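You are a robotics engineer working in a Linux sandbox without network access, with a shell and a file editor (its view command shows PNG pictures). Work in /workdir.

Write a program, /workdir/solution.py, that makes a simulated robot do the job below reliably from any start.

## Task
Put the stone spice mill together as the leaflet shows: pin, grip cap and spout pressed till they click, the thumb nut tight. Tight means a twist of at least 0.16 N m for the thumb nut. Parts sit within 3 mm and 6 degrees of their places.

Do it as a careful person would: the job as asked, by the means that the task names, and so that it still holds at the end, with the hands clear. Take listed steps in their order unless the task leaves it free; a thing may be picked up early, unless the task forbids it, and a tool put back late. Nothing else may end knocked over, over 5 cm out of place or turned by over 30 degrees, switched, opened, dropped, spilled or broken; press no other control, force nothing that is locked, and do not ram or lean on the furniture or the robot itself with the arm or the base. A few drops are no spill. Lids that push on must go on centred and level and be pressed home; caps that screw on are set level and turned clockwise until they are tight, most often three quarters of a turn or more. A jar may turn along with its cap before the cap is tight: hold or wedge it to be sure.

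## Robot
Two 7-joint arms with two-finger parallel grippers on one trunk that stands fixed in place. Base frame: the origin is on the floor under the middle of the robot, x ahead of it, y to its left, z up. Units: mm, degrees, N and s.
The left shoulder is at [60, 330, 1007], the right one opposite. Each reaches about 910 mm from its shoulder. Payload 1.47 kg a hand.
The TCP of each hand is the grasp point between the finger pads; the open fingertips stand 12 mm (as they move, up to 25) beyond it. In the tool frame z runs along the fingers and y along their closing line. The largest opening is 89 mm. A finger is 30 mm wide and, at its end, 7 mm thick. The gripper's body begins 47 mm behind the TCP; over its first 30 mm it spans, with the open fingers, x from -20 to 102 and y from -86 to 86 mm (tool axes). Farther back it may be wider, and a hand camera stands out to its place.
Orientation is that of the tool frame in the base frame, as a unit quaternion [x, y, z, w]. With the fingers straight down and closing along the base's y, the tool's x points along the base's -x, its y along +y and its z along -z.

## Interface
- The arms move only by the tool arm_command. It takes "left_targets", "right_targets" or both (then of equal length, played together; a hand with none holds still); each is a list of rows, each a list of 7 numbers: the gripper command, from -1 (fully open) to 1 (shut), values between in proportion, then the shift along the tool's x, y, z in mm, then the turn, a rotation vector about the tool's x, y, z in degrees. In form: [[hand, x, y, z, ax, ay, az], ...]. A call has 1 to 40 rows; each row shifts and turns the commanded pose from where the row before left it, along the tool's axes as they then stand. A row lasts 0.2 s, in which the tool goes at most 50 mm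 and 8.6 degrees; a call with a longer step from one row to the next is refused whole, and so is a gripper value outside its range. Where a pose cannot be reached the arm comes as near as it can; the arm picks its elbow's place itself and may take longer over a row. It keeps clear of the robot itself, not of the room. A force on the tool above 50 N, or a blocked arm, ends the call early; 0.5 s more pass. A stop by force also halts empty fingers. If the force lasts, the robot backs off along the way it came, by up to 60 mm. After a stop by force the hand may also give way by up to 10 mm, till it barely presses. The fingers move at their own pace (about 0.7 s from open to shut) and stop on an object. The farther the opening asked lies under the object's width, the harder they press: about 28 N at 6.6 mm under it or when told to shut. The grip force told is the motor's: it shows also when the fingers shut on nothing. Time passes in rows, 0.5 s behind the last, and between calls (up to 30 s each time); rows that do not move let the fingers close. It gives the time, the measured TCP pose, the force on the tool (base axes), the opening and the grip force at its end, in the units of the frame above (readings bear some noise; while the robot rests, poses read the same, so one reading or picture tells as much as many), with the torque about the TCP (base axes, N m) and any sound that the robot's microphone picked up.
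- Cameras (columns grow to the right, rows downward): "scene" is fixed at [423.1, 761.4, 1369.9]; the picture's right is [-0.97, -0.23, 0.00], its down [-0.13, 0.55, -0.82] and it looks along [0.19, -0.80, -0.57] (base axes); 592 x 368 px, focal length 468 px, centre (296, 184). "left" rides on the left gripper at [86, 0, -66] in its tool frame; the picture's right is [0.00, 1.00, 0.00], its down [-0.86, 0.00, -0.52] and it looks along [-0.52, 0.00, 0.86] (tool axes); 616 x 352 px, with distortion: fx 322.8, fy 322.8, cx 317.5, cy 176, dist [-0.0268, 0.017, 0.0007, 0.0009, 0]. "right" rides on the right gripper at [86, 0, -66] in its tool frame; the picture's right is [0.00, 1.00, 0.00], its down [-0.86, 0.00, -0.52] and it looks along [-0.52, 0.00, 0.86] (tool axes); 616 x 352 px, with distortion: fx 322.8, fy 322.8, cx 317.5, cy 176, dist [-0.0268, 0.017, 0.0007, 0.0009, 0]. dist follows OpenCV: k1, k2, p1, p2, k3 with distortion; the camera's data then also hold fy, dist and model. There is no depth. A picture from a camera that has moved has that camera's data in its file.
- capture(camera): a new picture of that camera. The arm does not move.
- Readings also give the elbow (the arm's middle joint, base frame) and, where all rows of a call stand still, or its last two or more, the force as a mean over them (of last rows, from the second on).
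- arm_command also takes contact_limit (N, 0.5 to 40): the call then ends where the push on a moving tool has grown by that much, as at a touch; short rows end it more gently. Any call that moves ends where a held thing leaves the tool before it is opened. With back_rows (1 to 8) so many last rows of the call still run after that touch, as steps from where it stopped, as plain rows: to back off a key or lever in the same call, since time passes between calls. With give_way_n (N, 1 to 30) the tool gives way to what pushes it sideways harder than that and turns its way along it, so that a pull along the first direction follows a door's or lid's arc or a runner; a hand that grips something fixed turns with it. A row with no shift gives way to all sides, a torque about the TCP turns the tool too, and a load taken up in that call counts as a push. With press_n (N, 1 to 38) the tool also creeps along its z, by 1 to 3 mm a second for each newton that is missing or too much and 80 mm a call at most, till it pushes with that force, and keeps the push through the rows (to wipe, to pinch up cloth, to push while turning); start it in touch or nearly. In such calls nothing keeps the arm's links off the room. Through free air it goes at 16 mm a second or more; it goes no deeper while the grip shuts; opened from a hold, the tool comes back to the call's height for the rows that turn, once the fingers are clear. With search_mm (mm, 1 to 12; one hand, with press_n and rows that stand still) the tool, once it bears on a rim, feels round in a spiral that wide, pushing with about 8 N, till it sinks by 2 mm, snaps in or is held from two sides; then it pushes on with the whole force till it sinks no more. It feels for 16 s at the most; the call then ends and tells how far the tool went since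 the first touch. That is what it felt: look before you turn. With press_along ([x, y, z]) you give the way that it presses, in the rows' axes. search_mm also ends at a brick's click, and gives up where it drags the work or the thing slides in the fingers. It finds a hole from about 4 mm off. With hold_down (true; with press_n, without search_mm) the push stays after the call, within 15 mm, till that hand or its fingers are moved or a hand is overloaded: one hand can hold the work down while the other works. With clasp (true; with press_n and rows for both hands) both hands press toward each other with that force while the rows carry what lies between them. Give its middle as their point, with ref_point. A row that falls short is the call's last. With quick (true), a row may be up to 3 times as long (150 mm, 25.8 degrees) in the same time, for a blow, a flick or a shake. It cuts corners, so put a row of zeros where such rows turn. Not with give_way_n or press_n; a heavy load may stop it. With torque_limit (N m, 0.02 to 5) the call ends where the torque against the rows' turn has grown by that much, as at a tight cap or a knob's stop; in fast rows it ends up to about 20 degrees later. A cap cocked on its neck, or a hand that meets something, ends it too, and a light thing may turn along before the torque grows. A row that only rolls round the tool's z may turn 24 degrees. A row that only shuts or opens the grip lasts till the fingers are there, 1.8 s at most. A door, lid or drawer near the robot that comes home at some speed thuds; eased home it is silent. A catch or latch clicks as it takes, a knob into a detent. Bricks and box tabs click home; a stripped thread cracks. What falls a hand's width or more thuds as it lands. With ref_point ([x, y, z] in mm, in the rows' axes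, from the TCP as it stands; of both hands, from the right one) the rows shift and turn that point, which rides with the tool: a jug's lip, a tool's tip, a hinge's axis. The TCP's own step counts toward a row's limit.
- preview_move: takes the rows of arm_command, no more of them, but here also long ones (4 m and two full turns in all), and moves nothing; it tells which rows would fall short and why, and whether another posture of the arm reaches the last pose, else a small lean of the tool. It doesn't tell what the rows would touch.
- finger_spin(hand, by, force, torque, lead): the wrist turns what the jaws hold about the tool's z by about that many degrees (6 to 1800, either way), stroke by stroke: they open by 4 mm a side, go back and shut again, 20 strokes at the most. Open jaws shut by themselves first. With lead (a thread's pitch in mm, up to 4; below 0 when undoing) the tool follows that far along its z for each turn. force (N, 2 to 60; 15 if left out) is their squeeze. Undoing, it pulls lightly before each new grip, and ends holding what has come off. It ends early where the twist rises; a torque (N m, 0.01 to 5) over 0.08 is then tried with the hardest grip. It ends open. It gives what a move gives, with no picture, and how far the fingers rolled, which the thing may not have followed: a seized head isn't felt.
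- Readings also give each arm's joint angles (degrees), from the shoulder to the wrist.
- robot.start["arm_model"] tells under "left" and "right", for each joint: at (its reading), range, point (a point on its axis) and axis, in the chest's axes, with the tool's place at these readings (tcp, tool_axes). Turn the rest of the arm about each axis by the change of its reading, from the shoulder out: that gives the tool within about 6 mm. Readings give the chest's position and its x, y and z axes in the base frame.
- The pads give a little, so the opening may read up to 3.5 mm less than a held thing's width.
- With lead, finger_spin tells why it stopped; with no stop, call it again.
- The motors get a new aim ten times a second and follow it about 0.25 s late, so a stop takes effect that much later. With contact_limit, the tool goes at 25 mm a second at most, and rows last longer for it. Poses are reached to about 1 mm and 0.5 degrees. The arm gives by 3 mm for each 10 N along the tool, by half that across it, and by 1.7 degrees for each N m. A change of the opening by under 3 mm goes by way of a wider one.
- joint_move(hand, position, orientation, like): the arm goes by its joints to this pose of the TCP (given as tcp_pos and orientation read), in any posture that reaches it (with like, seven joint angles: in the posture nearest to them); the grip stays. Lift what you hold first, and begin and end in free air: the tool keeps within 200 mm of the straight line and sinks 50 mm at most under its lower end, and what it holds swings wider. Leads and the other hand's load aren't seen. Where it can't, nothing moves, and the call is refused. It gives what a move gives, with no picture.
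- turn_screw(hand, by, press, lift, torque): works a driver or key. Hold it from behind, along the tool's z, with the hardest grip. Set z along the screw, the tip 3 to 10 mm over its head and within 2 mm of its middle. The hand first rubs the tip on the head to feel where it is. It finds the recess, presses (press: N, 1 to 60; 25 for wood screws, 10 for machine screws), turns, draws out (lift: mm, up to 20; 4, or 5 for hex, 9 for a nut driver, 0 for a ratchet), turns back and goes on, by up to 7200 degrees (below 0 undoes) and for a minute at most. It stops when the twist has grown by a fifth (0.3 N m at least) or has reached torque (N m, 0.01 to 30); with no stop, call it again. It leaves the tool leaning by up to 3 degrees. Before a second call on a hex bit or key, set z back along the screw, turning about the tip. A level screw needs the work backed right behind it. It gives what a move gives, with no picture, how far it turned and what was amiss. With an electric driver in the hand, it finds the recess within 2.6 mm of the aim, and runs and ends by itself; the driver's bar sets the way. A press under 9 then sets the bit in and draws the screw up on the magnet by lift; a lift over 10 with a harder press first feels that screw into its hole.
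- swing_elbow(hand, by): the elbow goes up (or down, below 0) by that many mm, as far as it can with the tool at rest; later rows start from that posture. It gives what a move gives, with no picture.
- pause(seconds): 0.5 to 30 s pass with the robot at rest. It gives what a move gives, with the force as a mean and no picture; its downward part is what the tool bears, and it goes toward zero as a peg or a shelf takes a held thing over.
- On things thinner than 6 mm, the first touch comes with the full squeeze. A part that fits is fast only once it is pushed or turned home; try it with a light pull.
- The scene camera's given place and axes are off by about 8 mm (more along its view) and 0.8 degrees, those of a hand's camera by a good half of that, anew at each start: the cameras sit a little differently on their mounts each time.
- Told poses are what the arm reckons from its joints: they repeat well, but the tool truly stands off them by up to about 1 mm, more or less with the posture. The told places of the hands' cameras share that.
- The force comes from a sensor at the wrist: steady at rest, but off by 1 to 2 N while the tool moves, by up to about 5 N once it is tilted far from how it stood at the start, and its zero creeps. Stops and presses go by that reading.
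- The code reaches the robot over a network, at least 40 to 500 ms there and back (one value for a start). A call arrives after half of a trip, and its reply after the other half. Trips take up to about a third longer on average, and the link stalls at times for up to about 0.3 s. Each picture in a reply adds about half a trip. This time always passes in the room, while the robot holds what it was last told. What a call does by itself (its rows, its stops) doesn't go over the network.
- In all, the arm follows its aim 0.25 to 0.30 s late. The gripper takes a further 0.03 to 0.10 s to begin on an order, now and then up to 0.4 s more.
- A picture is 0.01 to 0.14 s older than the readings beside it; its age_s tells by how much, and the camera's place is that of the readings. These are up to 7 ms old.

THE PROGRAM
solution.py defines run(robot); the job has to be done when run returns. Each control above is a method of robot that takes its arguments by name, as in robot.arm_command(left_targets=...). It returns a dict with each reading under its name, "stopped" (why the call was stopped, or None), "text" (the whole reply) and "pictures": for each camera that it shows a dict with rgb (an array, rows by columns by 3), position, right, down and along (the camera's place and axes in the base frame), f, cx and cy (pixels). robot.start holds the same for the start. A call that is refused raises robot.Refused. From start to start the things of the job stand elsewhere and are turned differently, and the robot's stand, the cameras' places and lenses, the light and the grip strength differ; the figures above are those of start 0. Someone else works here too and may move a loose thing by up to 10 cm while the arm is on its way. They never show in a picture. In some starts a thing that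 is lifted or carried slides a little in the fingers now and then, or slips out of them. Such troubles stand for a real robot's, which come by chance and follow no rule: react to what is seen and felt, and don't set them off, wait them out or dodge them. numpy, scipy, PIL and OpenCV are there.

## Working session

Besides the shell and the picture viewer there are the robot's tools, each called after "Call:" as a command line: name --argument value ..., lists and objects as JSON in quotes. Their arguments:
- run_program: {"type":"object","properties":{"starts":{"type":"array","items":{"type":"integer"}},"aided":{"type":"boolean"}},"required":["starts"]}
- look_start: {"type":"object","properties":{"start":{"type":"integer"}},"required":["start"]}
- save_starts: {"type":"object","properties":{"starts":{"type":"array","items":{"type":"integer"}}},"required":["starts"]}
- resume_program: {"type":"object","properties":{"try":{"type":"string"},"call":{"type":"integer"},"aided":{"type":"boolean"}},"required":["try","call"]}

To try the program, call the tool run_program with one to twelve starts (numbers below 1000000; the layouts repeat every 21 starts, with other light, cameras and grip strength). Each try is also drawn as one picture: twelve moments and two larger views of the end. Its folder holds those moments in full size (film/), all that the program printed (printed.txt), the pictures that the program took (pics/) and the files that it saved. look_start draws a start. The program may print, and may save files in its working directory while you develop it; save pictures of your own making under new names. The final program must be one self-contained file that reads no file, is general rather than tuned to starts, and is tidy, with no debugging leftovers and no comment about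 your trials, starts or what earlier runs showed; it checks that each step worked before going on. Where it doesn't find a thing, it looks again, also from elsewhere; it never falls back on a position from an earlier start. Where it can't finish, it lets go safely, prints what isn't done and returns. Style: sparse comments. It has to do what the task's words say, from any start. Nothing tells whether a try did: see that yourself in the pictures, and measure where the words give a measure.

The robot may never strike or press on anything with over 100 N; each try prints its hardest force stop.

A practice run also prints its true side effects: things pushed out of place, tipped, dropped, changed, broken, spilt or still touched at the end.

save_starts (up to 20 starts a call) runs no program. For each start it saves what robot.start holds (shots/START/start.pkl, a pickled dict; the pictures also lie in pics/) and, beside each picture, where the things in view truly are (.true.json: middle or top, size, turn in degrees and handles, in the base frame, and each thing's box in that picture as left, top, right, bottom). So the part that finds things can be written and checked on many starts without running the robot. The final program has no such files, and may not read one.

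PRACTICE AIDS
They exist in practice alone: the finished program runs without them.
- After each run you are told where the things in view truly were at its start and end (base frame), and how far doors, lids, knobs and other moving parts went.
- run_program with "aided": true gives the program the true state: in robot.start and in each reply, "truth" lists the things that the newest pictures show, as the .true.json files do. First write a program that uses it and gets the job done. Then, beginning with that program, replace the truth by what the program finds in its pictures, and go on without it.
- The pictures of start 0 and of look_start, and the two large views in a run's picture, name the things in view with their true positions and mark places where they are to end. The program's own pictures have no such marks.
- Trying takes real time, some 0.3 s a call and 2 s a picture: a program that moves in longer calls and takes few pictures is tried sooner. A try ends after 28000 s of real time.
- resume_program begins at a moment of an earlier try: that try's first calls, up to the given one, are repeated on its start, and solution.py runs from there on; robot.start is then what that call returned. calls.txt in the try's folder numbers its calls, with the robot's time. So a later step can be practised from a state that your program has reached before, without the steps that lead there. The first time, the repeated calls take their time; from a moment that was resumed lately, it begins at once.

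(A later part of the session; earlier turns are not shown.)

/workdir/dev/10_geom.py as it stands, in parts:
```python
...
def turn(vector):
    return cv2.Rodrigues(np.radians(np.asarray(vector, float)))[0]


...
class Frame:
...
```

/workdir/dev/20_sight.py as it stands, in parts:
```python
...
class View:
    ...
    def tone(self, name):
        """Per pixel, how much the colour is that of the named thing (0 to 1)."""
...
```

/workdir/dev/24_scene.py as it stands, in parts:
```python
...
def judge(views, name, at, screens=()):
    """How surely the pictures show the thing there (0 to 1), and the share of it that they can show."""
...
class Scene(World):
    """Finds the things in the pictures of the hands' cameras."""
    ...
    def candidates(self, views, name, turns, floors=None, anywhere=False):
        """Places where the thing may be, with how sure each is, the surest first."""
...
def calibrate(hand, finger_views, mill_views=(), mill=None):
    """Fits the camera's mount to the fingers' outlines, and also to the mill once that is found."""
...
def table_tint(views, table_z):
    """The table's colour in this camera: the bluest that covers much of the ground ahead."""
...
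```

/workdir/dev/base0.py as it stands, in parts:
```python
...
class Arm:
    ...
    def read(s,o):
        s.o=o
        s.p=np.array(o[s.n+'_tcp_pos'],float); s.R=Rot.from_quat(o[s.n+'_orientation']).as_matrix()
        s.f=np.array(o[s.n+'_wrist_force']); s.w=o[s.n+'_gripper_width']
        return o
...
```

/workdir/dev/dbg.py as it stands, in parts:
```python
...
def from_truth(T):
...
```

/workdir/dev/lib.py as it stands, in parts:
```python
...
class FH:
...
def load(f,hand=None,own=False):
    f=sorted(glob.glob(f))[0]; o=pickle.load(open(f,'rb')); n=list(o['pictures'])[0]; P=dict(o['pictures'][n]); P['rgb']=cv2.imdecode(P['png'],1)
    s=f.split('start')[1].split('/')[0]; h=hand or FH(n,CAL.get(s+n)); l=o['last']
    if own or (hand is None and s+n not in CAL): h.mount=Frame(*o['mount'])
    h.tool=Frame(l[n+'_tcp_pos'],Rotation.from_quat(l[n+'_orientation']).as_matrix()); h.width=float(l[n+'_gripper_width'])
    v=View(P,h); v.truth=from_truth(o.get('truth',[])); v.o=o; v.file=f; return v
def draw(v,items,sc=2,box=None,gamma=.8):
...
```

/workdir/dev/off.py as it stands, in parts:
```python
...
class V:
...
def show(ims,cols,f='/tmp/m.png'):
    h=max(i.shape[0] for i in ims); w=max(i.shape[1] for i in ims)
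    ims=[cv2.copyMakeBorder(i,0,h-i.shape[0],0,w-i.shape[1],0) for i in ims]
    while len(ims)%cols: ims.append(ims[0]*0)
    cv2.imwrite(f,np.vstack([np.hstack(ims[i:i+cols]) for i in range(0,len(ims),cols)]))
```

```bash
cd /workdir/dev; cat 24_scene.py 30_hand.py lib.py t8.py dbg.py
```

```text
def matches(views, name, at, reach, screens):
    """For each view: the thing's visible edge points, their normals, where the picture has them, and how clearly."""
    found = []
    for view in views:
        points, tangents = view.outline(SHAPES[name], at, screens)
        if len(points) > 5:
            pixels, normals = view.trace(at, points, tangents)
            found.append((view, points, normals, *view.snap(pixels, normals, reach)))
    return found


def misfit(found, at, mount=None):
    errors = [np.sum((view.project(at @ points, mount and view.tool @ mount) - pixels) * normals, 1)
              for view, points, normals, pixels, _ in found]
    return np.concatenate(errors), np.concatenate([clear * np.where(points[:, 2] == 0, 0.35, 1) for _, points, _, _, clear in found])


def refine(views, name, at, spreads, screens=(), pivot=None):
    for reach in (3, 2, 1.5):
        found = matches(views, name, at, reach, screens)
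        if found:
            at = moved(at, solve(lambda change: misfit(found, moved(at, change, pivot)), spreads), pivot)
    return at


def judge(views, name, at, screens=()):
    """How surely the pictures show the thing there (0 to 1), and the share of it that they can show."""
    total = weight = best = 0
    for view, points, normals, pixels, clear in matches(views, name, at, 2, screens):
        error = np.sum((view.project(at @ points) - pixels) * normals, 1)
        edges = np.mean(np.minimum(2 * clear, 1) * np.exp(-(error / 1.1) ** 2))
        share = len(points) / len(SHAPES[name].edges(at.inverse @ view.eye.p)[0])
        body = view.cover([at @ b for b in SHAPES[name].bodies])
        free = ~view.fingers & ~view.cover([place @ b for shape, place in screens for b in shape.bodies])
        inner, outer = swell(body, -1) & ~view.fingers, swell(body, 5) & ~swell(body, 2) & free
        if (inner & free).sum() > 0.3 * inner.sum():
            inner &= free
        tone = view.tone(name)
        colour = min(1, tone[inner].sum() / (inner.sum() + 1) / FILLS.get(name, 0.7)) * (1 - tone[outer].sum() / (outer.sum() + 5))
        total, weight, best = total + share ** 2 * edges * colour, weight + share ** 2, max(best, share)
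    return total / (weight + 0.05), best


def scan(view, name, at, reach, screens=(), tone=None):
    """The best fit of the thing shifted level by up to the reach in pixels: its score and its frame."""
    shape = SHAPES[name]
    points, tangents = view.outline(shape, at, screens) if tone is None else shape.edges(at.inverse @ view.eye.p)
    if len(points) < 8:
        return 0, at
    every = len(points) // 90 + 1
    score = view.slide(*view.trace(at, points[::every], tangents[::every]), reach)
    if tone is not None:
        bodies = [view.project(at @ body) for body in shape.bodies]
        low, high = np.floor(np.vstack(bodies).min(0)).astype(int) - 6, np.ceil(np.vstack(bodies).max(0)).astype(int) + 7
        if (high - low).max() > 700:
            return 0, at
        mask = np.zeros((high - low)[::-1], np.uint8)
        for body in bodies:
            cv2.fillConvexPoly(mask, cv2.convexHull(np.round(body - low).astype(np.int32)), 1)
        area = window(tone, low - reach, high + reach)
        inner, outer = (cv2.matchTemplate(area, (m / m.sum()).astype(np.float32), cv2.TM_CCORR)
                        for m in (mask, swell(mask, 5) & ~swell(mask, 2)))
        score = (np.maximum(score, 0) + 0.1) * np.minimum(1, inner / FILLS.get(name, 0.7)) * (1 - outer)
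    shift = np.array(np.unravel_index(score.argmax(), score.shape))[::-1] - reach
    middle = np.mean(at @ points, 0)
    return score.max(), at + (view.ground(view.project(middle) + shift, middle[2]) - middle)


def seeds_of(mask, cell):
    """Pixels spread over a mask, one for each of its patches that is about a cell wide."""
    v, u = np.nonzero(swell(swell(mask, -1), 1))
    pixels, seeds = np.c_[u, v].astype(float), []
    while len(pixels):
        middle = pixels[0]
        for _ in range(2):
            middle = pixels[np.abs(pixels - middle).max(1) <= cell].mean(0)
        near = np.abs(pixels - middle).max(1) <= cell
        if near.sum() > 12:
            seeds.append(middle)
        near[0] = True
        pixels = pixels[~near]
    return seeds


def postures(name, fallen):
    """The ways in which a part can come to rest."""
    if not fallen:
        return [spin(yaw) for yaw in range(0, KEYED.get(name, 1), 10)]
    return [spin(yaw) @ turn(tip) for tip, period in FALLS.get(name, ()) for yaw in range(0, period, 12)]


def posed(name, R, middle, floor):
    shape = SHAPES[name]
    return Frame([*(middle - R @ shape.middle)[:2], floor - (shape.points @ R[2]).min()], R)


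class Scene(World):
    """Finds the things in the pictures of the hands' cameras."""

    def screens(self, *skip):
        return [(SHAPES[name], at) for name, at in self.things.items() if name not in skip]

    def spreads(self, name, at, height=0):
        return [3, 3, height, 0, 0, 3 if name in KEYED or at.tilt > 20 else 0]

    def track(self, view, name, at, within=8, swing=0, height=0):
        """The thing's frame as the picture shows it near the expected one, and how sure that is."""
        screens = self.screens(name)
        reach = int(within * view.focal[0] / np.linalg.norm(at @ SHAPES[name].middle - view.eye.p)) + 1
        tries = [moved(at, [0, 0, 0, 0, 0, angle]) for angle in np.arange(-swing, swing + 1, 3)]
        _, found = max((scan(view, name, guess, reach, screens) for guess in tries), key=lambda fit: fit[0])
        found = refine([view], name, found, self.spreads(name, at, height), screens)
        return found, judge([view], name, found, screens)[0]

    def candidates(self, views, name, turns, floors=None, anywhere=False):
        """Places where the thing may be, with how sure each is, the surest first."""
        shape, screens, rough = SHAPES[name], self.screens(name), []
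        size = np.linalg.norm(shape.high - shape.low) / 2
        for view, floor in product(views, floors or [self.table_z]):
            taken = view.cover([at @ b for s, at in screens for b in s.bodies if (at @ b)[:, 2].max() > floor + 3], 1)
            tone = view.tone(name) * ~taken
            cell = int(np.clip(0.8 * size * view.focal[0] / (view.eye.p[2] - floor), 14, 70))
            for seed in seeds_of(tone > 0.5, cell):
                middle = view.ground(seed, floor + shape.middle[2])
                if np.linalg.norm(middle - view.eye.p) < 750 and (anywhere or self.inset(middle) > -15):
                    rough.append(max((scan(view, name, posed(name, R, middle, floor), cell + 4, tone=tone) for R in turns),
                                     key=lambda fit: fit[0]))
        fits = []
        for score, at in sorted(rough, key=lambda fit: -fit[0])[:10]:
            if score > 0.08 and not any(np.linalg.norm(at.p - other.p) < 3 and np.allclose(at.R, other.R, atol=0.15) for _, other in fits):
                at = refine(views, name, at, self.spreads(name, at), screens)
                fits.append((judge(views, name, at, screens)[0], at))
        return sorted(fits, key=lambda fit: -fit[0])

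    def find_mill(self, views):
        floors = [self.table_z] if self.corners is not None else list(self.table_z + np.arange(-60, 61, 15))
        for view in views:
            for _, at in self.candidates([view], "tray", [np.eye(3)], floors, anywhere=True)[:2]:
                at = refine([view], "tray", at, [3, 3, 8 * (len(floors) > 1), 0, 0, 0], self.screens("base"))
                _, at = max((scan(view, "base", Frame(at.p, spin(yaw)), 2) for yaw in range(0, 360, 3)), key=lambda fit: fit[0])
                at = refine([view], "base", at, [2, 2, 3 * (len(floors) > 1), 0, 0, 2])
                yield judge(views, "base", at, self.screens("base"))[0], at

    def find_table(self, views):
        """The table's corners: the rectangle round all that has its colour and hangs together with the mill."""
        centre, offsets = self.things["base"].p, np.arange(-700, 701, 4.0)
        grid = np.stack(np.meshgrid(centre[0] + offsets, centre[1] + offsets, self.table_z), -1)[:, :, 0]
        votes = np.zeros(grid.shape[:2])
        for view in views:
            pixels = view.project(grid)
            votes += view.sample(view.tone("table"), pixels) * view.within(pixels)
        near = np.linalg.norm(grid - centre, axis=-1) < 170
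        _, labels = cv2.connectedComponents((swell(swell(votes > 0.7, -2), 2) | near).astype(np.uint8))
        mine = (labels == labels[near][0]) & (votes > 0.7)
        self.corners = cv2.boxPoints(cv2.minAreaRect(grid[mine][:, :2].astype(np.float32))).astype(float)

    def find_leaflet(self, views):
        fits, mill = [], self.things["base"].p
        for a, b in zip(self.corners, np.roll(self.corners, 1, 0)):
            back = unit(np.append((a + b) / 2 - self.corners.mean(0), 0))
            if back @ unit(mill * [1, 1, 0]) < 0.4:
                continue
            yaw = np.degrees(np.arctan2(back[1], back[0])) - 90
            for view, angle in product(views, range(-9, 10, 3)):
                at = Frame(mill + 150 * back + 1.5 * UP, spin(yaw + angle) @ turn([60, 0, 0]))
                if view.within(view.project(at @ SHAPES["leaflet"].points[:, :3])).mean() > 0.25:
                    fits.append(scan(view, "leaflet", at, 90, tone=view.tone("leaflet")))
        screens, best = self.screens(), (0, None)
        for _, at in sorted(fits, key=lambda fit: -fit[0])[:6]:
            for _ in range(3):
                _, at = max((scan(view, "leaflet", at, 15, screens) for view in views), key=lambda fit: fit[0])
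                at = refine(views, "leaflet", at, [5, 5, 0, 0, 0, 3], screens)
            best = max(best, (judge(views, "leaflet", at, screens)[0], at), key=lambda fit: fit[0])
        return best


def finger_edges(view):
    lines = FINGER_LINES if view.width > 20 else FINGER_LINES[:3]
    points = np.vstack([stations(np.array(a), np.array(b), 1.2) for a, b in lines]) + [0, view.width / 2, fingertip(view.width)]
    tangents = np.vstack([np.tile(unit(np.subtract(b, a)), (len(stations(np.array(a), np.array(b), 1.2)), 1)) for a, b in lines])
    points, tangents = (np.vstack([half, half * [1, -1, 1]]) for half in (points, tangents))
    pixels, normals = view.trace(view.tool, points, tangents)
    shown = view.within(pixels)
    return points[shown], pixels[shown], normals[shown]


def calibrate(hand, finger_views, mill_views=(), mill=None):
    """Fits the camera's mount to the fingers' outlines, and also to the mill once that is found."""
    if mill is None:
        fits = []
        for depth in np.arange(-27, 27.1, 1.5):
            hand.mount = MOUNT @ Frame([0, 0, depth])
            score = sum(view.slide(*finger_edges(view)[1:], 45) for view in finger_views)
            fits.append((score.max(), depth, *np.unravel_index(score.argmax(), score.shape)))
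        _, depth, row, column = max(fits)
        scale = ((MOUNT.inverse @ [8, 0, 15])[2] - depth) / finger_views[0].focal[0]
        hand.mount = MOUNT @ Frame([(45 - column) * scale, (45 - row) * scale, depth])
    for reach in (5, 3, 2, 2) if mill is None else (4, 3, 2, 2):
        found = matches(mill_views, "base", mill, reach, ())
        fingers = [(view, points, normals, *view.snap(pixels, normals, reach))
                   for view in finger_views for points, pixels, normals in [finger_edges(view)]]

        def residuals(change):
            mount = hand.mount @ Frame(change[:3], turn(change[3:6]))
            parts = [misfit([match], match[0].tool, mount) for match in fingers]
            if found:
                errors, weights = misfit(found, moved(mill, change[6:]), mount)
                parts.append((errors, 0.3 * weights))
            return [np.concatenate(column) for column in zip(*parts)]

        change = solve(residuals, [9, 9, 9, 0.3, 0.3, 0.3] + ([3, 3, 3, 0, 0, 2] if found else [0] * 6))
        hand.mount = hand.mount @ Frame(change[:3], turn(change[3:6]))
        mill = mill and moved(mill, change[6:])
    return mill


def table_tint(views, table_z):
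    """The table's colour in this camera: the bluest that covers much of the ground ahead."""
    grid = np.stack(np.meshgrid(np.arange(400, 950, 6.0), np.arange(-350, 350, 6.0), table_z), -1).reshape(-1, 3)
    tints = []
    for view in views:
        pixels = view.project(grid)
        u, v = pixels[view.within(pixels)].astype(int).T
        tints.append(view.tint[v, u][view.rgb[v, u, 1] > 60])
    tints = np.vstack(tints)
    warmth = tints.sum(1)
    return np.median(tints[warmth < np.percentile(warmth, 4) + 0.16], 0)


class Trouble(Exception):
    """A step did not work out as planned."""


class Hand:
    def __init__(self, robot, name, world):
        self.robot, self.name, self.world = robot, name, world
        self.side = 1 if name == "left" else -1
        start = robot.start
        self.shoulder = np.add(start["chest position"], start["arm_model"][name]["point"][0])
        self.order = -1.0
        self.part = self.hold = None
        self.mount = MOUNT
        self.note(start)
        self.aim = self.tool

    def note(self, reply):
        self.reply = reply
        read = lambda key: np.array(reply[f"{self.name}_{key}"], float)
        self.tool = Frame(read("tcp_pos"), Rotation.from_quat(read("orientation")).as_matrix())
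        self.force, self.torque = read("wrist_force"), read("torque")
        self.width, self.joints = float(read("gripper_width")), read("joint angles")
        return reply

    def radial(self, p):
        return np.degrees(np.arctan2(p[1] - self.shoulder[1], p[0] - self.shoulder[0]))

    def bearing(self, tool):
        return wrap(tool.heading - self.radial(tool.p))

    def stretch(self, tool):
        return np.linalg.norm(wrist_of(tool, self.shoulder)[0] - self.shoulder)

    def gap(self, tool, solids, width, load=False):
        balls = [carried(tool, hand_balls(round(width))), arm_balls(tool, self.shoulder)]
        if load and self.part:
            balls.append(carried(tool @ self.hold, part_balls(self.part)))
        return self.world.gap(np.vstack(balls), solids)

    def line(self, a, b, step=30, swing=7):
        """Poses from a to b; the wrist rolls the way round that its last joint allows."""
        bearing = self.bearing(a)
        if a is self.aim:
            bearing = self.side * self.joints[6] + wrap(bearing - self.side * self.joints[6])
        first, last = self.radial(a.p) + bearing, self.radial(b.p) + self.bearing(b)
        if abs(wrap(last - first)) < 10:
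            last = first + wrap(last - first)
        start = spin(-first) @ a.R
        lean = turn_of(start.T @ spin(-last) @ b.R)
        angle = abs(last - first) + np.linalg.norm(lean)
        count = int(max(1, np.ceil(np.linalg.norm(b.p - a.p) / step), np.ceil(angle / swing)))
        return [Frame(a.p + (b.p - a.p) * t, spin(first + (last - first) * t) @ start @ turn(lean * t))
                for t in np.arange(1, count + 1) / count]

    def send(self, rows, **options):
        for i in range(0, len(rows), 40):
            self.note(self.robot.arm_command(**{f"{self.name}_targets": rows[i:i + 40]}, **options))
            TRACE(self, rows[i:i + 40], options)
            if self.reply["stopped"]:
                break
        if self.reply["stopped"] or "press_n" in options or self.miss(self.aim) > 2:
            self.aim = self.tool
        return self.reply["stopped"]

    def follow(self, poses, rest=0, **options):
        rows, before = [], self.aim
        for pose in poses:
            shift, swing = before.R.T @ (pose.p - before.p), turn_of(before.R.T @ pose.R)
            count = int(max(1, np.ceil(np.linalg.norm(shift) / 45), np.ceil(np.linalg.norm(swing) / 8.4)))
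            for k in range(count):
                rows.append([self.order, *map(float, turn(swing * k / count).T @ shift / count), *map(float, swing / count)])
            before = pose
        self.aim = before
        return self.send(rows + self.still(rest), **options)

    def still(self, count):
        return [[self.order, 0, 0, 0, 0, 0, 0]] * count

    def move(self, goal, step=15, rest=0, **options):
        return self.follow(self.line(self.aim, goal, step), rest, **options)

    def miss(self, goal):
        return np.linalg.norm(goal.p - self.tool.p) + np.linalg.norm(turn_of(goal.R.T @ self.tool.R))

    def settle(self, goal, within=2):
        for _ in range(2):
            if self.miss(goal) < within:
                break
            self.move(goal, rest=2)

    def open_to(self, width, rows=3):
        self.order = float(np.clip(1 - 2 * width / FULL_OPEN, -1, 1))
        self.send(self.still(rows))

    def within_reach(self, tool):
        for _ in range(4):
            excess = self.stretch(tool) - ARM_SPAN
            if excess <= 0:
                break
            tool = tool + (excess + 1) * unit((self.shoulder - tool.p) * [1, 1, 0])
        return tool

    def route(self, goal):
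        """The lowest free way up, across and down to the goal."""
        solids, here = self.world.solids(), self.aim
        ends = [self.gap(t, solids, self.width, True) for t in (here, goal)]
        low = max(here.p[2], goal.p[2])
        ways = [[]] + [[Frame([*t.p[:2], low + h], t.R) for t in (here, goal)] for h in (0, 30, 60, 100, 150, 200, 260)]
        for h in (60, 150, 260):
            up = [Frame([*t.p[:2], low + h], t.R) for t in (here, goal)]
            back = [t + 120 * unit((self.shoulder - t.p) * [1, 1, 0]) for t in up]
            ways.append([up[0], *back, up[1]])
        best = None
        for way in ways:
            stops = [here, *way, goal]
            poses = [self.within_reach(t) for a, b in zip(stops, stops[1:]) for t in self.line(a, b, 15, 5)]
            poses[-1], slack = goal, 1
            for t in poses:
                need = min(10, *[e - 1 + 0.1 * np.linalg.norm(t.p[:2] - s.p[:2]) for e, s in zip(np.minimum(ends, 3), (here, goal))])
                slack = min(slack, self.gap(t, solids, self.width, True) - need)
                if best and slack <= best[0]:
                    break
            else:
                best = slack, stops
                if slack >= 0:
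                    break
        if best[0] < -3:
            raise Trouble(f"no free way for the {self.name} hand")
        return best[1]

    def travel(self, goal):
        stops = self.route(goal)
        step = 25 if self.part else 40
        poses = [self.within_reach(t) for a, b in zip(stops, stops[1:]) for t in self.line(a, b, step)]
        before = poses[-2] if len(poses) > 1 else self.aim
        poses[-1:] = self.line(before, goal, step / 3, 3)
        if self.follow(poses, rest=2):
            raise Trouble(f"the {self.name} hand was stopped on its way")
        self.settle(goal)
        if self.miss(goal) > 6:
            raise Trouble(f"the {self.name} hand fell short")

    def park(self):
        self.travel(Frame([350, self.side * 400, self.world.table_z + 300], attitude(0, 10)))
import os,glob,pickle,json,sys,time
_d=os.path.dirname(os.path.abspath(__file__))
for _f in sorted(glob.glob(_d+'/[0-9][0-9]_*.py')): exec(compile(open(_f).read(),_f,'exec'))
exec(open(_d+'/dbg.py').read())
from off import show
np.set_printoptions(precision=2,suppress=True,linewidth=170)
NOMINAL=Frame([86,0,-66],Rotation.from_matrix(np.array([[0,1,0],[-0.8563,0,-0.5165],[-0.5165,0,0.8563]]).T).as_matrix())
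BA=json.load(open(_d+'/ba.json'))
try: CAL=json.load(open(_d+'/cal.json'))
except Exception: CAL=BA
class FH:
    def __init__(s,name,cal=None):
        s.name=name; s.part=None; s.mount=NOMINAL if cal is None else NOMINAL@Frame(cal[3:6],turn(cal[:3]))
def load(f,hand=None,own=False):
    f=sorted(glob.glob(f))[0]; o=pickle.load(open(f,'rb')); n=list(o['pictures'])[0]; P=dict(o['pictures'][n]); P['rgb']=cv2.imdecode(P['png'],1)
    s=f.split('start')[1].split('/')[0]; h=hand or FH(n,CAL.get(s+n)); l=o['last']
    if own or (hand is None and s+n not in CAL): h.mount=Frame(*o['mount'])
    h.tool=Frame(l[n+'_tcp_pos'],Rotation.from_quat(l[n+'_orientation']).as_matrix()); h.width=float(l[n+'_gripper_width'])
    v=View(P,h); v.truth=from_truth(o.get('truth',[])); v.o=o; v.file=f; return v
def draw(v,items,sc=2,box=None,gamma=.8):
    im=(255*(v.rgb[...,::-1]/255)**gamma).astype(np.uint8); uvs=[]
    for it in items:
        uvs.append(it if isinstance(it,np.ndarray) else v.project(it[1]@v.outline(*it)[0]))
    if box is None: x0,y0,x1,y1=0,0,*v.size
    else:
        c=np.vstack(uvs[:1]); c=(c.min(0)+c.max(0))/2 if len(c) else v.size/2
        x0,y0=np.clip(np.round(c-box).astype(int),0,np.maximum(v.size-2*box,0)); x1,y1=x0+2*box,y0+2*box
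    im=cv2.resize(im[y0:y1,x0:x1],None,fx=sc,fy=sc,interpolation=cv2.INTER_CUBIC)
    for k,uv in enumerate(uvs):
        for u in np.round((uv-[x0,y0]+.5)*sc-.5).astype(int):
            if 0<=u[0]<im.shape[1]-1 and 0<=u[1]<im.shape[0]-1: im[u[1]:u[1]+2,u[0]:u[0]+2]=[(0,255,0),(255,0,255),(255,255,0),(0,0,255)][k%4]
    return im
from lib import *
assert np.allclose(MOUNT.R,NOMINAL.R,atol=2e-3)
for s in sys.argv[1:]:
    d=f'../runs/011_start{s}'; t0=time.time(); W=Scene(730); V=[]; T={}; HV={}
    for n in ('left','right'):
        h=FH(n); sv=[load(f,h) for f in sorted(glob.glob(f'{d}/*{n}_survey*.pkl'))]; fv=[load(f,h) for f in sorted(glob.glob(f'{d}/*{n}_fing*.pkl'))]+sv[1:2]
        calibrate(h,fv); h.table_tint=table_tint(sv,730); V+=sv; HV[n]=(h,sv,fv)
        for v in sv: T.update(v.truth)
    t1=time.time()
    q,b=max(W.find_mill([V[1],V[4]]),key=lambda f:f[0]); out=f'{s}: cal {t1-t0:.1f}s mill q{q:.2f} {b.p-T["base"].p} {wrap(b.yaw-T["base"].yaw):.1f} {time.time()-t1:.1f}s'
    for n,(h,sv,fv) in HV.items():
        b2=calibrate(h,fv,sv,b); ref=FH(n,CAL[s+n]).mount; out+=f' |{n[0]} {b2.p-T["base"].p} rot{turn_of((ref.inverse@h.mount).R)} e{h.mount@(ref.inverse@[10,0,70])-[10,0,70]}'
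    W.things['base']=b2; W.table_z=b2.p[2]; W.find_table(V); t1=time.time(); q,l=W.find_leaflet(V)
    print(out); tl=T['leaflet']@Frame([0,-96,1.5]); print('   table',W.corners.round().astype(int).tolist(),'leaflet',round(q,2),l.p-tl.p,round(wrap(l.yaw-tl.yaw),1),f'{time.time()-t1:.1f}s',flush=True)
    W.things['leaflet']=l
    pickle.dump(({k:(f.p,f.R) for k,f in W.things.items()},W.corners,W.table_z,{n:(h.mount.p,h.mount.R,h.table_tint) for n,(h,_,_) in HV.items()}),open(f'/tmp/sv{s}.pkl','wb'))

import pickle as _pk, time as _tm
_N=[0]; _T0=_tm.time(); VERB=[True]
def TRACE(h, rows, opt):
    r=h.reply
    extra=[l for l in r['text'].split('\n') if not l.startswith(('time_s','left_','right_','chest','left joints','right joints'))]
    with open('trace.txt','a') as f:
        f.write(f"{r['time_s']:.1f} {h.name[0]} n{len(rows)} {opt} p{np.round(h.tool.p,1)} hd{h.tool.heading:.0f} ln{180-h.tool.tilt:.0f} F{h.force} T{h.torque} w{h.width} g{r[h.name+'_grip_force']} q{h.joints.round().astype(int).tolist()} {extra}\n")
def LOG(*a):
    with open('trace.txt','a') as f: print('##',*a,file=f)
    with open('log.txt','a') as f: print(*a,file=f)
NAMES={'spice mill base':'base','top millstone':'stone','brass spacer':'spacer','drive bar':'bar','steel washer':'steel','leather washer':'leather','mill grip':'grip','flour cup':'cup','flour sieve':'sieve','pivot pin':'pin','thumb nut':'nut','grip cap':'cap','flour spout':'spout','parts rest':'rest','spice mill leaflet':'leaflet'}
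def from_truth(T):
    out={}
    for t in T:
        n=NAMES.get(t['name'])
        if n:
            f=Frame([*t['centre'][:2],t['foot_top_z'][0]],spin(t['yaw']))
            if n=='base': f=f@Frame([-35,0,0])
            out[n]=f
    return out
def TRUE(reply,name):
    return [(t['centre'],t['foot_top_z'],t['yaw'],t['tilt']) for t in reply.get('truth',[]) if NAMES.get(t['name'])==name]
def SAVE(h,o,tag):
    o=dict(o); o['last']=h.reply; o['mount']=(h.mount.p,h.mount.R)
    P=dict(o['pictures'][h.name]); P['png']=cv2.imencode('.png',P.pop('rgb'))[1]; o['pictures']={h.name:P}
    o['last']={k:v for k,v in h.reply.items() if k not in('pictures','truth')}
    _pk.dump(o,open(f'{_N[0]:03d}_{tag}.pkl','wb')); _N[0]+=1
```

```bash
cd /workdir/dev; export OMP_NUM_THREADS=1; cat > t9.py <<'E'
from lib import *
s=sys.argv[1]
d=f'../runs/011_start{s}'; W=Scene(730); V=[]; T={}
for n in ('left','right'):
    h=FH(n); sv=[load(f,h) for f in sorted(glob.glob(f'{d}/*{n}_survey*.pkl'))]; fv=[load(f,h) for f in sorted(glob.glob(f'{d}/*{n}_fing*.pkl'))]+sv[1:2]
    calibrate(h,fv); h.table_tint=table_tint(sv,730); V+=sv
    for v in sv: T.update(v.truth)
print(T['base'].p,T['base'].yaw)
ims=[]
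for v in (V[1],V[4]):
    print(judge([v],'tray',T['base']),judge([v],'base',T['base']))
    for fl in (715,730,745):
        c=W.candidates([v],'tray',[np.eye(3)],[fl],anywhere=True)
        print(fl,[(round(q,2),(a.p-T['base'].p).round(1)) for q,a in c[:3]])
    ims.append(draw(v,[(SHAPES['base'],T['base'])],1))
    ims.append(cv2.cvtColor((v.tone('tray')*255).astype(np.uint8),cv2.COLOR_GRAY2BGR))
show(ims,2)
E
python3 t9.py 0; cat off.py | head -40
```

```text
[702.  79. 730.] -90.0
(np.float64(0.615950110556644), 1.0) (np.float64(0.6357377123510726), 0.9954337899543378)
715 [(np.float64(0.18), array([ -2.6,   9.2, -95. ])), (np.float64(0.17), array([  1.1,   8.1, -95. ])), (np.float64(0.17), array([  5.5,   7. , -95. ]))]
730 [(np.float64(0.17), array([-16.9, -47.6, -80. ])), (np.float64(0.17), array([ 46.9, -40.9, -80. ])), (np.float64(0.17), array([-11.3, -66.6, -80. ]))]
745 [(np.float64(0.18), array([ -7.6,   9.9, -65. ])), (np.float64(0.17), array([ 25.1,  10.4, -65. ])), (np.float64(0.16), array([ 12.5,  18.6, -65. ]))]
(np.float64(0.33057896410315235), 0.586073500967118) (np.float64(0.3977914143321329), 0.7432098765432099)
715 [(np.float64(0.18), array([ 47.5,  35.9, -95. ])), (np.float64(0.16), array([ -0.4,  41.8, -95. ])), (np.float64(0.14), array([  1.3,   1.8, -95. ]))]
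730 [(np.float64(0.17), array([ -8. ,  43.3, -80. ])), (np.float64(0.16), array([ -5.5,  14.3, -80. ])), (np.float64(0.08), array([ -6.8, -80.9, -80. ]))]
745 [(np.float64(0.17), array([  1.3,  27.1, -65. ])), (np.float64(0.15), array([  4.6,  23.1, -65. ])), (np.float64(0.08), array([-10.9, -90.7, -65. ]))]
import pickle,glob,numpy as np,cv2,sys
from scipy.spatial.transform import Rotation as Rot
from scipy.optimize import least_squares
np.set_printoptions(precision=2,suppress=True,linewidth=160)
CAMP=np.array([86,0,-66.]); CAMR=Rot.from_matrix(np.array([[0,1,0],[-0.8563,0,-0.5165],[-0.5165,0,0.8563]]).T).as_matrix()
CAL={'left':([0.04,-0.04,-0.33],[-3.64,-5.18,-4.52]),'right':([0.44,0.15,-0.36],[-1.13,-4.14,14.47])}
class V:
    def __init__(s,f):
        o=pickle.load(open(glob.glob(f)[0],'rb')); n=list(o['pictures'])[0]; P=o['pictures'][n]; s.n=n; s.o=o
        s.K=np.array([[P['f'],0,P['cx']],[0,P['fy'],P['cy']],[0,0,1]]); s.D=np.array(P['dist']); s.rgb=P['rgb'] if 'rgb' in P else cv2.imdecode(P['png'],1)
        if 'last' in o:
            l=o['last'];R=Rot.from_quat(l[n+'_orientation']).as_matrix(); C,p=R@CAMR,l[n+'_tcp_pos']+R@CAMP
        else:
            C=Rot.from_matrix(np.stack([P['right'],P['down'],P['along']],1)).as_matrix()@Rot.from_rotvec([0,0,0.0025]).as_matrix(); p=P['position']+([1.1,1.2,0] if n=='left' else np.array([-.4,.2,0]))
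        s.C=C@Rot.from_rotvec(np.radians(CAL[n][0])).as_matrix(); s.p=p+C@CAL[n][1]
    def proj(s,X):
        X=np.asarray(X,float); c=(X.reshape(-1,3)-s.p)@s.C; x=c[:,:2]/c[:,2:]; r2=(x**2).sum(1,keepdims=True); k1,k2,p1,p2,_=s.D
        d=x*(1+k1*r2+k2*r2**2)+np.c_[2*p1*x[:,0]*x[:,1]+p2*(r2[:,0]+2*x[:,0]**2),p1*(r2[:,0]+2*x[:,1]**2)+2*p2*x[:,0]*x[:,1]]
        return (d*[s.K[0,0],s.K[1,1]]+s.K[:2,2]).reshape(X.shape[:-1]+(2,))
    def warp(s,o,ex,ey,half,sc,grid=10):
        hx,hy=half if hasattr(half,'__len__') else (half,half)
        a=np.arange(-hx*sc,hx*sc)/sc; b=np.arange(-hy*sc,hy*sc)/sc
        X=np.asarray(o,float)+a[None,:,None]*np.array(ex,float)-b[:,None,None]*np.array(ey,float)
        uv=s.proj(X).astype(np.float32); im=cv2.remap(s.rgb,uv[...,0],uv[...,1],cv2.INTER_CUBIC)[...,::-1].copy()
        im=(255*(im/255.)**.7).astype(np.uint8)
        for k in range(-200,201,grid):
            for l in range(-200,201,grid):
                cv2.drawMarker(im,(int((k+hx)*sc),int((l+hy)*sc)),(0,255,0) if k or l else (0,0,255),cv2.MARKER_CROSS,5 if k and l else 9,1)
        return im
    def top(s,c,half,sc,yaw=-90,grid=10):
        a=np.radians(yaw); return s.warp(c,[np.cos(a),np.sin(a),0],[-np.sin(a),np.cos(a),0],half,sc,grid)
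    def side(s,c,half,sc,grid=10):
        d=np.asarray(c,float)-s.p; d[2]=0; d/=np.linalg.norm(d); return s.warp(c,[d[1],-d[0],0],[0,0,1],half,sc,grid)
def show(ims,cols,f='/tmp/m.png'):
    h=max(i.shape[0] for i in ims); w=max(i.shape[1] for i in ims)
    ims=[cv2.copyMakeBorder(i,0,h-i.shape[0],0,w-i.shape[1],0) for i in ims]
    while len(ims)%cols: ims.append(ims[0]*0)
    cv2.imwrite(f,np.vstack([np.hstack(ims[i:i+cols]) for i in range(0,len(ims),cols)]))
```

```bash
cd /workdir/dev; export OMP_NUM_THREADS=1; python3 - <<'E'
s=open('24_scene.py').read()
s=s.replace("floor - (shape.points @ R[2]).min()], R)","floor - (shape.points @ R[2]).min() * (R[2, 2] < 0.9)], R)")
open('24_scene.py','w').write(s)
E
(python3 t8.py 0 1 3 4 5 8 > /tmp/a.txt 2>&1 &  python3 t8.py 9 10 12 13 15 19 > /tmp/b.txt 2>&1; wait); cat /tmp/a.txt /tmp/b.txt
```

```text
0: cal 0.5s mill q0.58 [-0.16  0.44  1.22] -0.4 13.9s |l [0.44 0.76 0.28] rot[ 0.01 -0.08  0.05] e[ 0.02  0.   -0.02] |r [ 0.66 -1.44  0.76] rot[ 0.21 -0.09 -0.03] e[ 0.29 -0.09 -0.15]
   table [[491, 394], [491, -278], [1047, -278], [1047, 394]] leaflet 0.56 [0.01 1.53 0.76] 0.2 0.5s
1: cal 0.4s mill q0.67 [-0.29 -0.66  0.  ] -0.1 12.1s |l [-0.08  0.29 -0.21] rot[ 0.1  -0.06 -0.07] e[ 0.11 -0.11  0.11] |r [ 0.2  -0.33 -0.75] rot[ 0.07 -0.07 -0.09] e[ 0.07 -0.13  0.11]
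   table [[490, 296], [490, -376], [1042, -376], [1042, 296]] leaflet 0.65 [ 0.67 -0.79 -0.75] -0.1 0.5s
3: cal 0.4s mill q0.67 [-0.91  0.61 -0.11] 0.3 12.0s |l [-0.14  1.49 -0.83] rot[-0.02 -0.14 -0.12] e[ 0.01 -0.17 -0.05] |r [ 0.09 -0.15 -0.15] rot[ 0.2  -0.06  0.05] e[ 0.24 -0.01 -0.08]
   table [[323, -13], [721, -411], [1199, 67], [801, 465]] leaflet 0.36 [ 0.01  1.94 -0.15] 0.4 0.6s
4: cal 0.4s mill q0.55 [-1.16  1.5  -0.6 ] 0.4 12.0s |l [ 0.2   1.58 -1.21] rot[ 0.06 -0.03  0.07] e[0.18 0.03 0.02] |r [ 1.28 -0.12  0.64] rot[ 0.07 -0.18  0.12] e[ 0.07 -0.02 -0.19]
   table [[488, -327], [1048, -327], [1048, 345], [488, 345]] leaflet 0.15 [34.15 -0.56  0.64] -4.1 0.4s
5: cal 0.4s mill q0.64 [-0.05  0.59 -1.12] 0.6 12.2s |l [0.95 1.08 0.27] rot[ 0.06 -0.01 -0.09] e[ 0.1  -0.08 -0.27] |r [ 0.7   0.24 -0.59] rot[ 0.19 -0.12  0.03] e[ 0.26 -0.07 -0.  ]
   table [[490, 397], [490, -279], [1050, -279], [1050, 397]] leaflet 0.32 [ 0.91 14.64 -0.59] -0.6 0.4s
8: cal 0.4s mill q0.66 [-0.92 -0.17 -0.48] -0.4 13.1s |l [-1.12  0.75 -0.99] rot[-0.08 -0.26  0.05] e[-0.09 -0.11 -0.1 ] |r [-0.16  0.02 -1.11] rot[-0.01 -0.06 -0.09] e[-0.01 -0.12  0.01]
   table [[488, -326], [1048, -326], [1048, 346], [488, 346]] leaflet 0.37 [-6.19  0.98 -1.11] -0.2 0.6s
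9: cal 0.5s mill q0.59 [-1.23 -0.42  1.  ] 0.4 13.9s |l [0.16 0.1  0.28] rot[0.09 0.05 0.24] e[ 0.3  -0.77 -0.21] |r [ 0.7  -0.63 -1.5 ] rot[ 0.23 -0.09 -0.11] e[ 0.32 -0.14 -0.07]
   table [[490, 393], [490, -279], [1046, -279], [1046, 393]] leaflet 0.42 [ 2.39  1.3  -1.5 ] -0.4 0.5s
10: cal 0.4s mill q0.53 [-1.11  0.93 -0.94] -0.3 12.0s |l [ 0.02  0.97 -0.38] rot[ 0.12 -0.03 -0.01] e[ 0.05 -0.06  0.26] |r [-0.14  0.9  -0.65] rot[-0.06 -0.21 -0.14] e[-0.14 -0.29  0.27]
   table [[490, -325], [1050, -325], [1050, 343], [490, 343]] leaflet 0.56 [ 0.83  0.52 -0.65] -0.3 0.5s
12: cal 0.4s mill q0.63 [1.22 1.05 0.38] 0.2 12.1s |l [ 0.41  1.13 -0.59] rot[ 0.03 -0.11 -0.13] e[-0.03 -0.22  0.15] |r [ 0.69  0.45 -0.68] rot[ 0.25 -0.16  0.03] e[ 0.3  -0.07  0.19]
   table [[489, 395], [489, -277], [1041, -277], [1041, 395]] leaflet 0.5 [ 1.25  2.49 -0.68] -0.4 0.4s
13: cal 0.4s mill q0.50 [-2.08 -0.71  0.35] -0.6 11.9s |l [-0.49 -0.33  1.07] rot[-0.05  0.12 -0.09] e[-0.19  0.02 -0.18] |r [-1.14  0.98 -2.78] rot[ 0.27 -0.12 -0.04] e[ 0.35 -0.13 -0.14]
   table [[490, 395], [490, -277], [1050, -277], [1050, 395]] leaflet 0.39 [ 3.02  0.33 -2.78] 0.5 0.5s
15: cal 0.4s mill q0.62 [0.01 1.03 0.65] 0.0 12.0s |l [0.6  1.42 0.02] rot[ 0.25 -0.13 -0.05] e[ 0.34 -0.12 -0.19] |r [ 0.77  1.16 -1.03] rot[ 0.36 -0.12 -0.15] e[ 0.39 -0.21 -0.29]
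   table [[248, -10], [656, -413], [1134, 70], [726, 474]] leaflet 0.28 [10.13 10.12 -1.03] -0.4 0.8s
19: cal 0.4s mill q0.55 [1.87 0.42 1.34] 0.4 12.2s |l [ 0.98  0.33 -0.32] rot[ 0.22 -0.07 -0.08] e[ 0.2  -0.13 -0.97] |r [ 1.81 -0.21 -1.04] rot[ 0.29  0.13 -0.15] e[ 0.33 -0.06 -0.12]
   table [[490, -328], [1046, -328], [1046, 348], [490, 348]] leaflet 0.59 [ 2.29 -0.09 -1.04] -0.1 0.4s
```

```bash
cd /workdir/dev; export OMP_NUM_THREADS=1; cat > sv.py <<'E'
from lib import *
def world(s):
    th,corners,tz,m=pickle.load(open(f'/tmp/sv{s}.pkl','rb')); W=Scene(tz); W.corners=corners; W.things={k:Frame(*f) for k,f in th.items()}
    H={}; V=[]; T={}
    for n in ('left','right'):
        h=FH(n); h.mount=Frame(*m[n][:2]); h.table_tint=m[n][2]; H[n]=h
        V+=[load(f,h) for f in sorted(glob.glob(f'../runs/011_start{s}/*{n}_survey*.pkl'))]
    for v in V: T.update(v.truth)
    return W,H,V,T
E
cat > t9.py <<'E'
from sv import *
W,H,V,T=world(sys.argv[1])
tl=T['leaflet']@Frame([0,-96,1.5],turn([60,0,0]))
show([draw(v,[(SHAPES['leaflet'],W.things['leaflet']),(SHAPES['leaflet'],tl)],1) for v in V],3)
print(tl.p,tl.yaw)
E
python3 t9.py 4
```

```text
[848.    7.  731.5] -90.0
```

View /tmp/m.png

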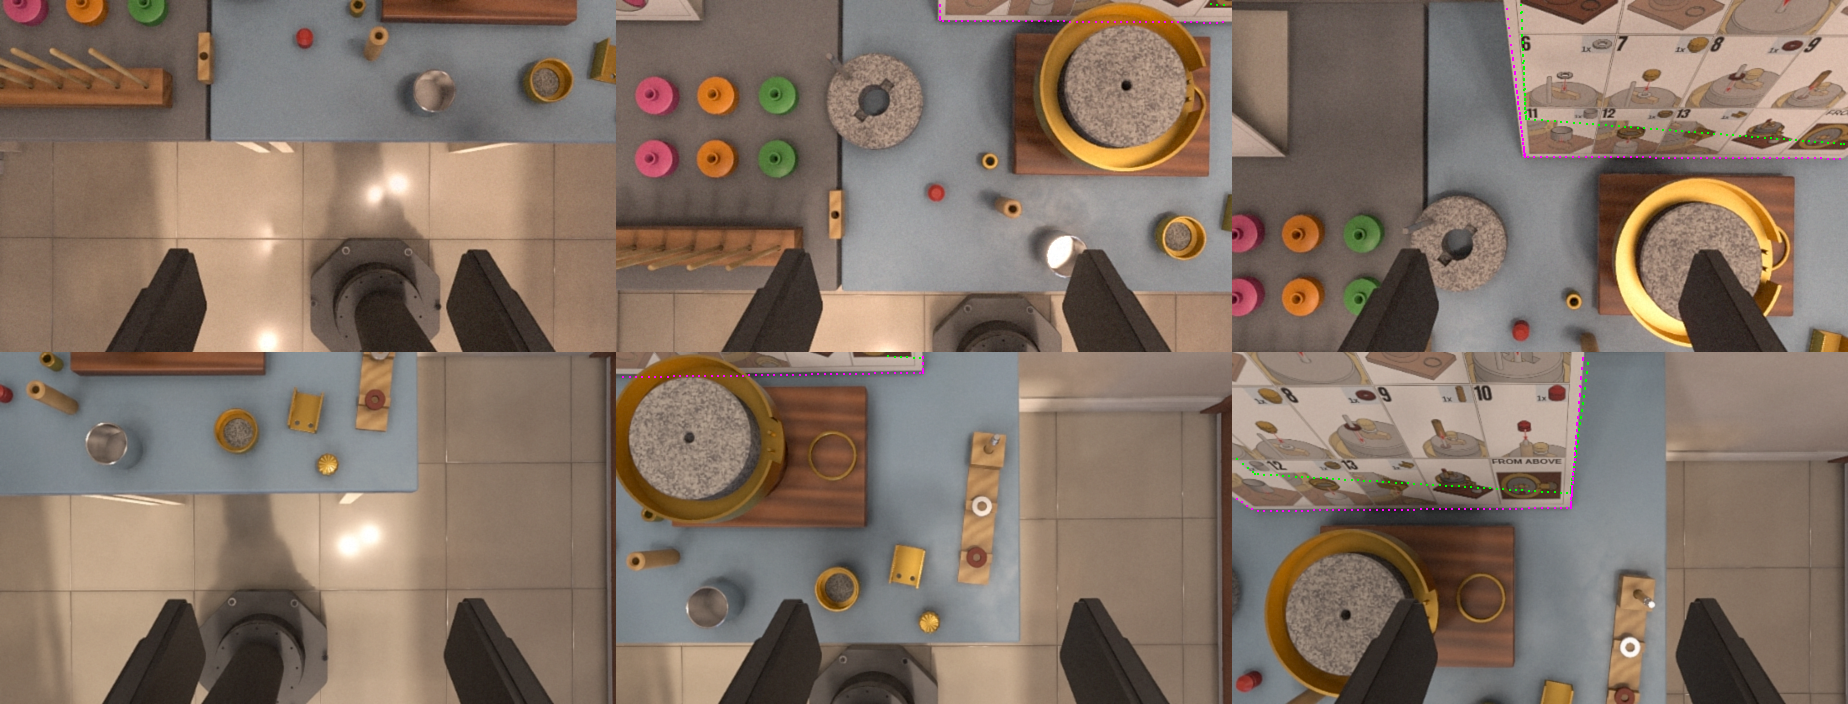

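```bash
cd /workdir/dev; export OMP_NUM_THREADS=1; ls ../shots/0 ../shots/0/pics; cat > t9.py <<'E'
from lib import *
for s in range(21):
    T={}
    for f in glob.glob(f'../shots/{s}/pics/*.true.json'):
        j=json.load(open(f)); T.update(from_truth(j if isinstance(j,list) else j['things']))
    st=pickle.load(open(f'../shots/{s}/start.pkl','rb'))
    print(s,' '.join(f"{k[:4]}({T[k].p[0]:.0f},{T[k].p[1]:.0f},{T[k].yaw:.0f})" for k in ('base','leaflet','stone','rest','bar','spout') if k in T), np.round(st['chest position']), np.round(st['chest axes'][0],3))
E
python3 t9.py
```

```text
../shots/0:
pics
start.pkl

../shots/0/pics:
000_left.json
000_left.png
000_left.true.json
000_right.json
000_right.png
000_right.true.json
000_scene.json
000_scene.png
000_scene.true.json
0 base(702,79,-90) ston(710,286,-61) rest(715,-215,180) bar(597,285,-95) spou(574,-238,33) [   0.    0. 1007.] [ 1. -0.  0.]
1 base(690,-8,-90) ston(760,185,-70) bar(568,-25,112) spou(540,-303,42) [   0.    0. 1007.] [ 1. -0.  0.]
2 base(697,100,-92) ston(760,288,-73) bar(603,296,2) spou(546,-10,-20) [   0.    0. 1007.] [1. 0. 0.]
3 base(737,93,-129) ston(891,225,-128) rest(514,-135,136) bar(779,267,-143) spou(681,-236,-148) [  -0.    0. 1007.] [1. 0. 0.]
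4 base(735,29,-91) ston(737,297,139) bar(594,346,180) spou(593,-182,-11) [   0.   -0. 1007.] [ 1. -0.  0.]
5 base(713,97,-89) ston(757,280,-77) rest(738,-217,-179) bar(553,137,-45) spou(547,-75,-12) [   0.   -0. 1007.] [ 1. -0.  0.]
6 base(706,50,-91) ston(678,308,99) bar(674,188,-107) spou(551,-204,-89) [  -0.    0. 1007.] [ 1. -0.  0.]
7 base(720,92,-132) ston(910,209,-118) rest(531,-127,135) bar(583,146,-129) spou(569,-52,-54) [  -0.    0. 1007.] [1. 0. 0.]
8 base(641,-2,10) ston(760,235,-70) bar(595,149,157) spou(538,-185,-41) [  -0.    0. 1007.] [ 1. -0.  0.]
9 base(685,94,-90) ston(721,295,-67) bar(607,311,-72) spou(552,-160,100) [   0.   -0. 1007.] [ 1. -0.  0.]
10 base(690,42,-90) ston(738,234,-63) rest(623,-250,172) bar(558,292,-114) spou(712,-164,-53) [  -0.   -0. 1007.] [ 1. -0.  0.]
11 base(703,-73,-92) ston(721,136,-61) bar(572,107,131) spou(568,-295,9) [  -0.   -0. 1007.] [ 1. -0.  0.]
12 base(700,79,-92) ston(709,260,-87) bar(527,336,101) spou(587,-140,144) [   0.    0. 1007.] [ 1. -0.  0.]
13 base(703,34,92) ston(801,361,76) bar(667,260,-84) spou(597,248,-151) [   0.   -0. 1007.] [ 1. -0.  0.]
14 base(698,56,-84) ston(764,306,-178) bar(540,-99,-132) spou(529,-170,166) [  -0.   -0. 1007.] [ 1. -0.  0.]
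15 base(693,88,-141) leaf(788,-118,-135) ston(848,237,142) rest(469,-166,134) bar(668,271,-146) spou(515,141,159) [   0.    0. 1007.] [1. 0. 0.]
16 base(690,142,-90) ston(743,342,-69) bar(527,301,-102) spou(548,-48,1) [  -0.   -0. 1007.] [ 1. -0.  0.]
17 base(743,96,-131) ston(909,220,-114) rest(563,-187,134) bar(725,311,-29) spou(509,66,-154) [  -0.    0. 1007.] [1. 0. 0.]
18 base(665,38,-91) ston(759,244,-75) bar(594,186,17) spou(582,-213,35) [  -0.    0. 1007.] [1. 0. 0.]
19 base(692,28,-92) ston(756,236,-77) bar(594,298,69) spou(546,-186,-53) [  -0.    0. 1007.] [ 1. -0.  0.]
20 base(710,30,-89) ston(722,206,-80) bar(580,234,69) spou(563,24,120) [  -0.    0. 1007.] [1. 0. 0.]
```

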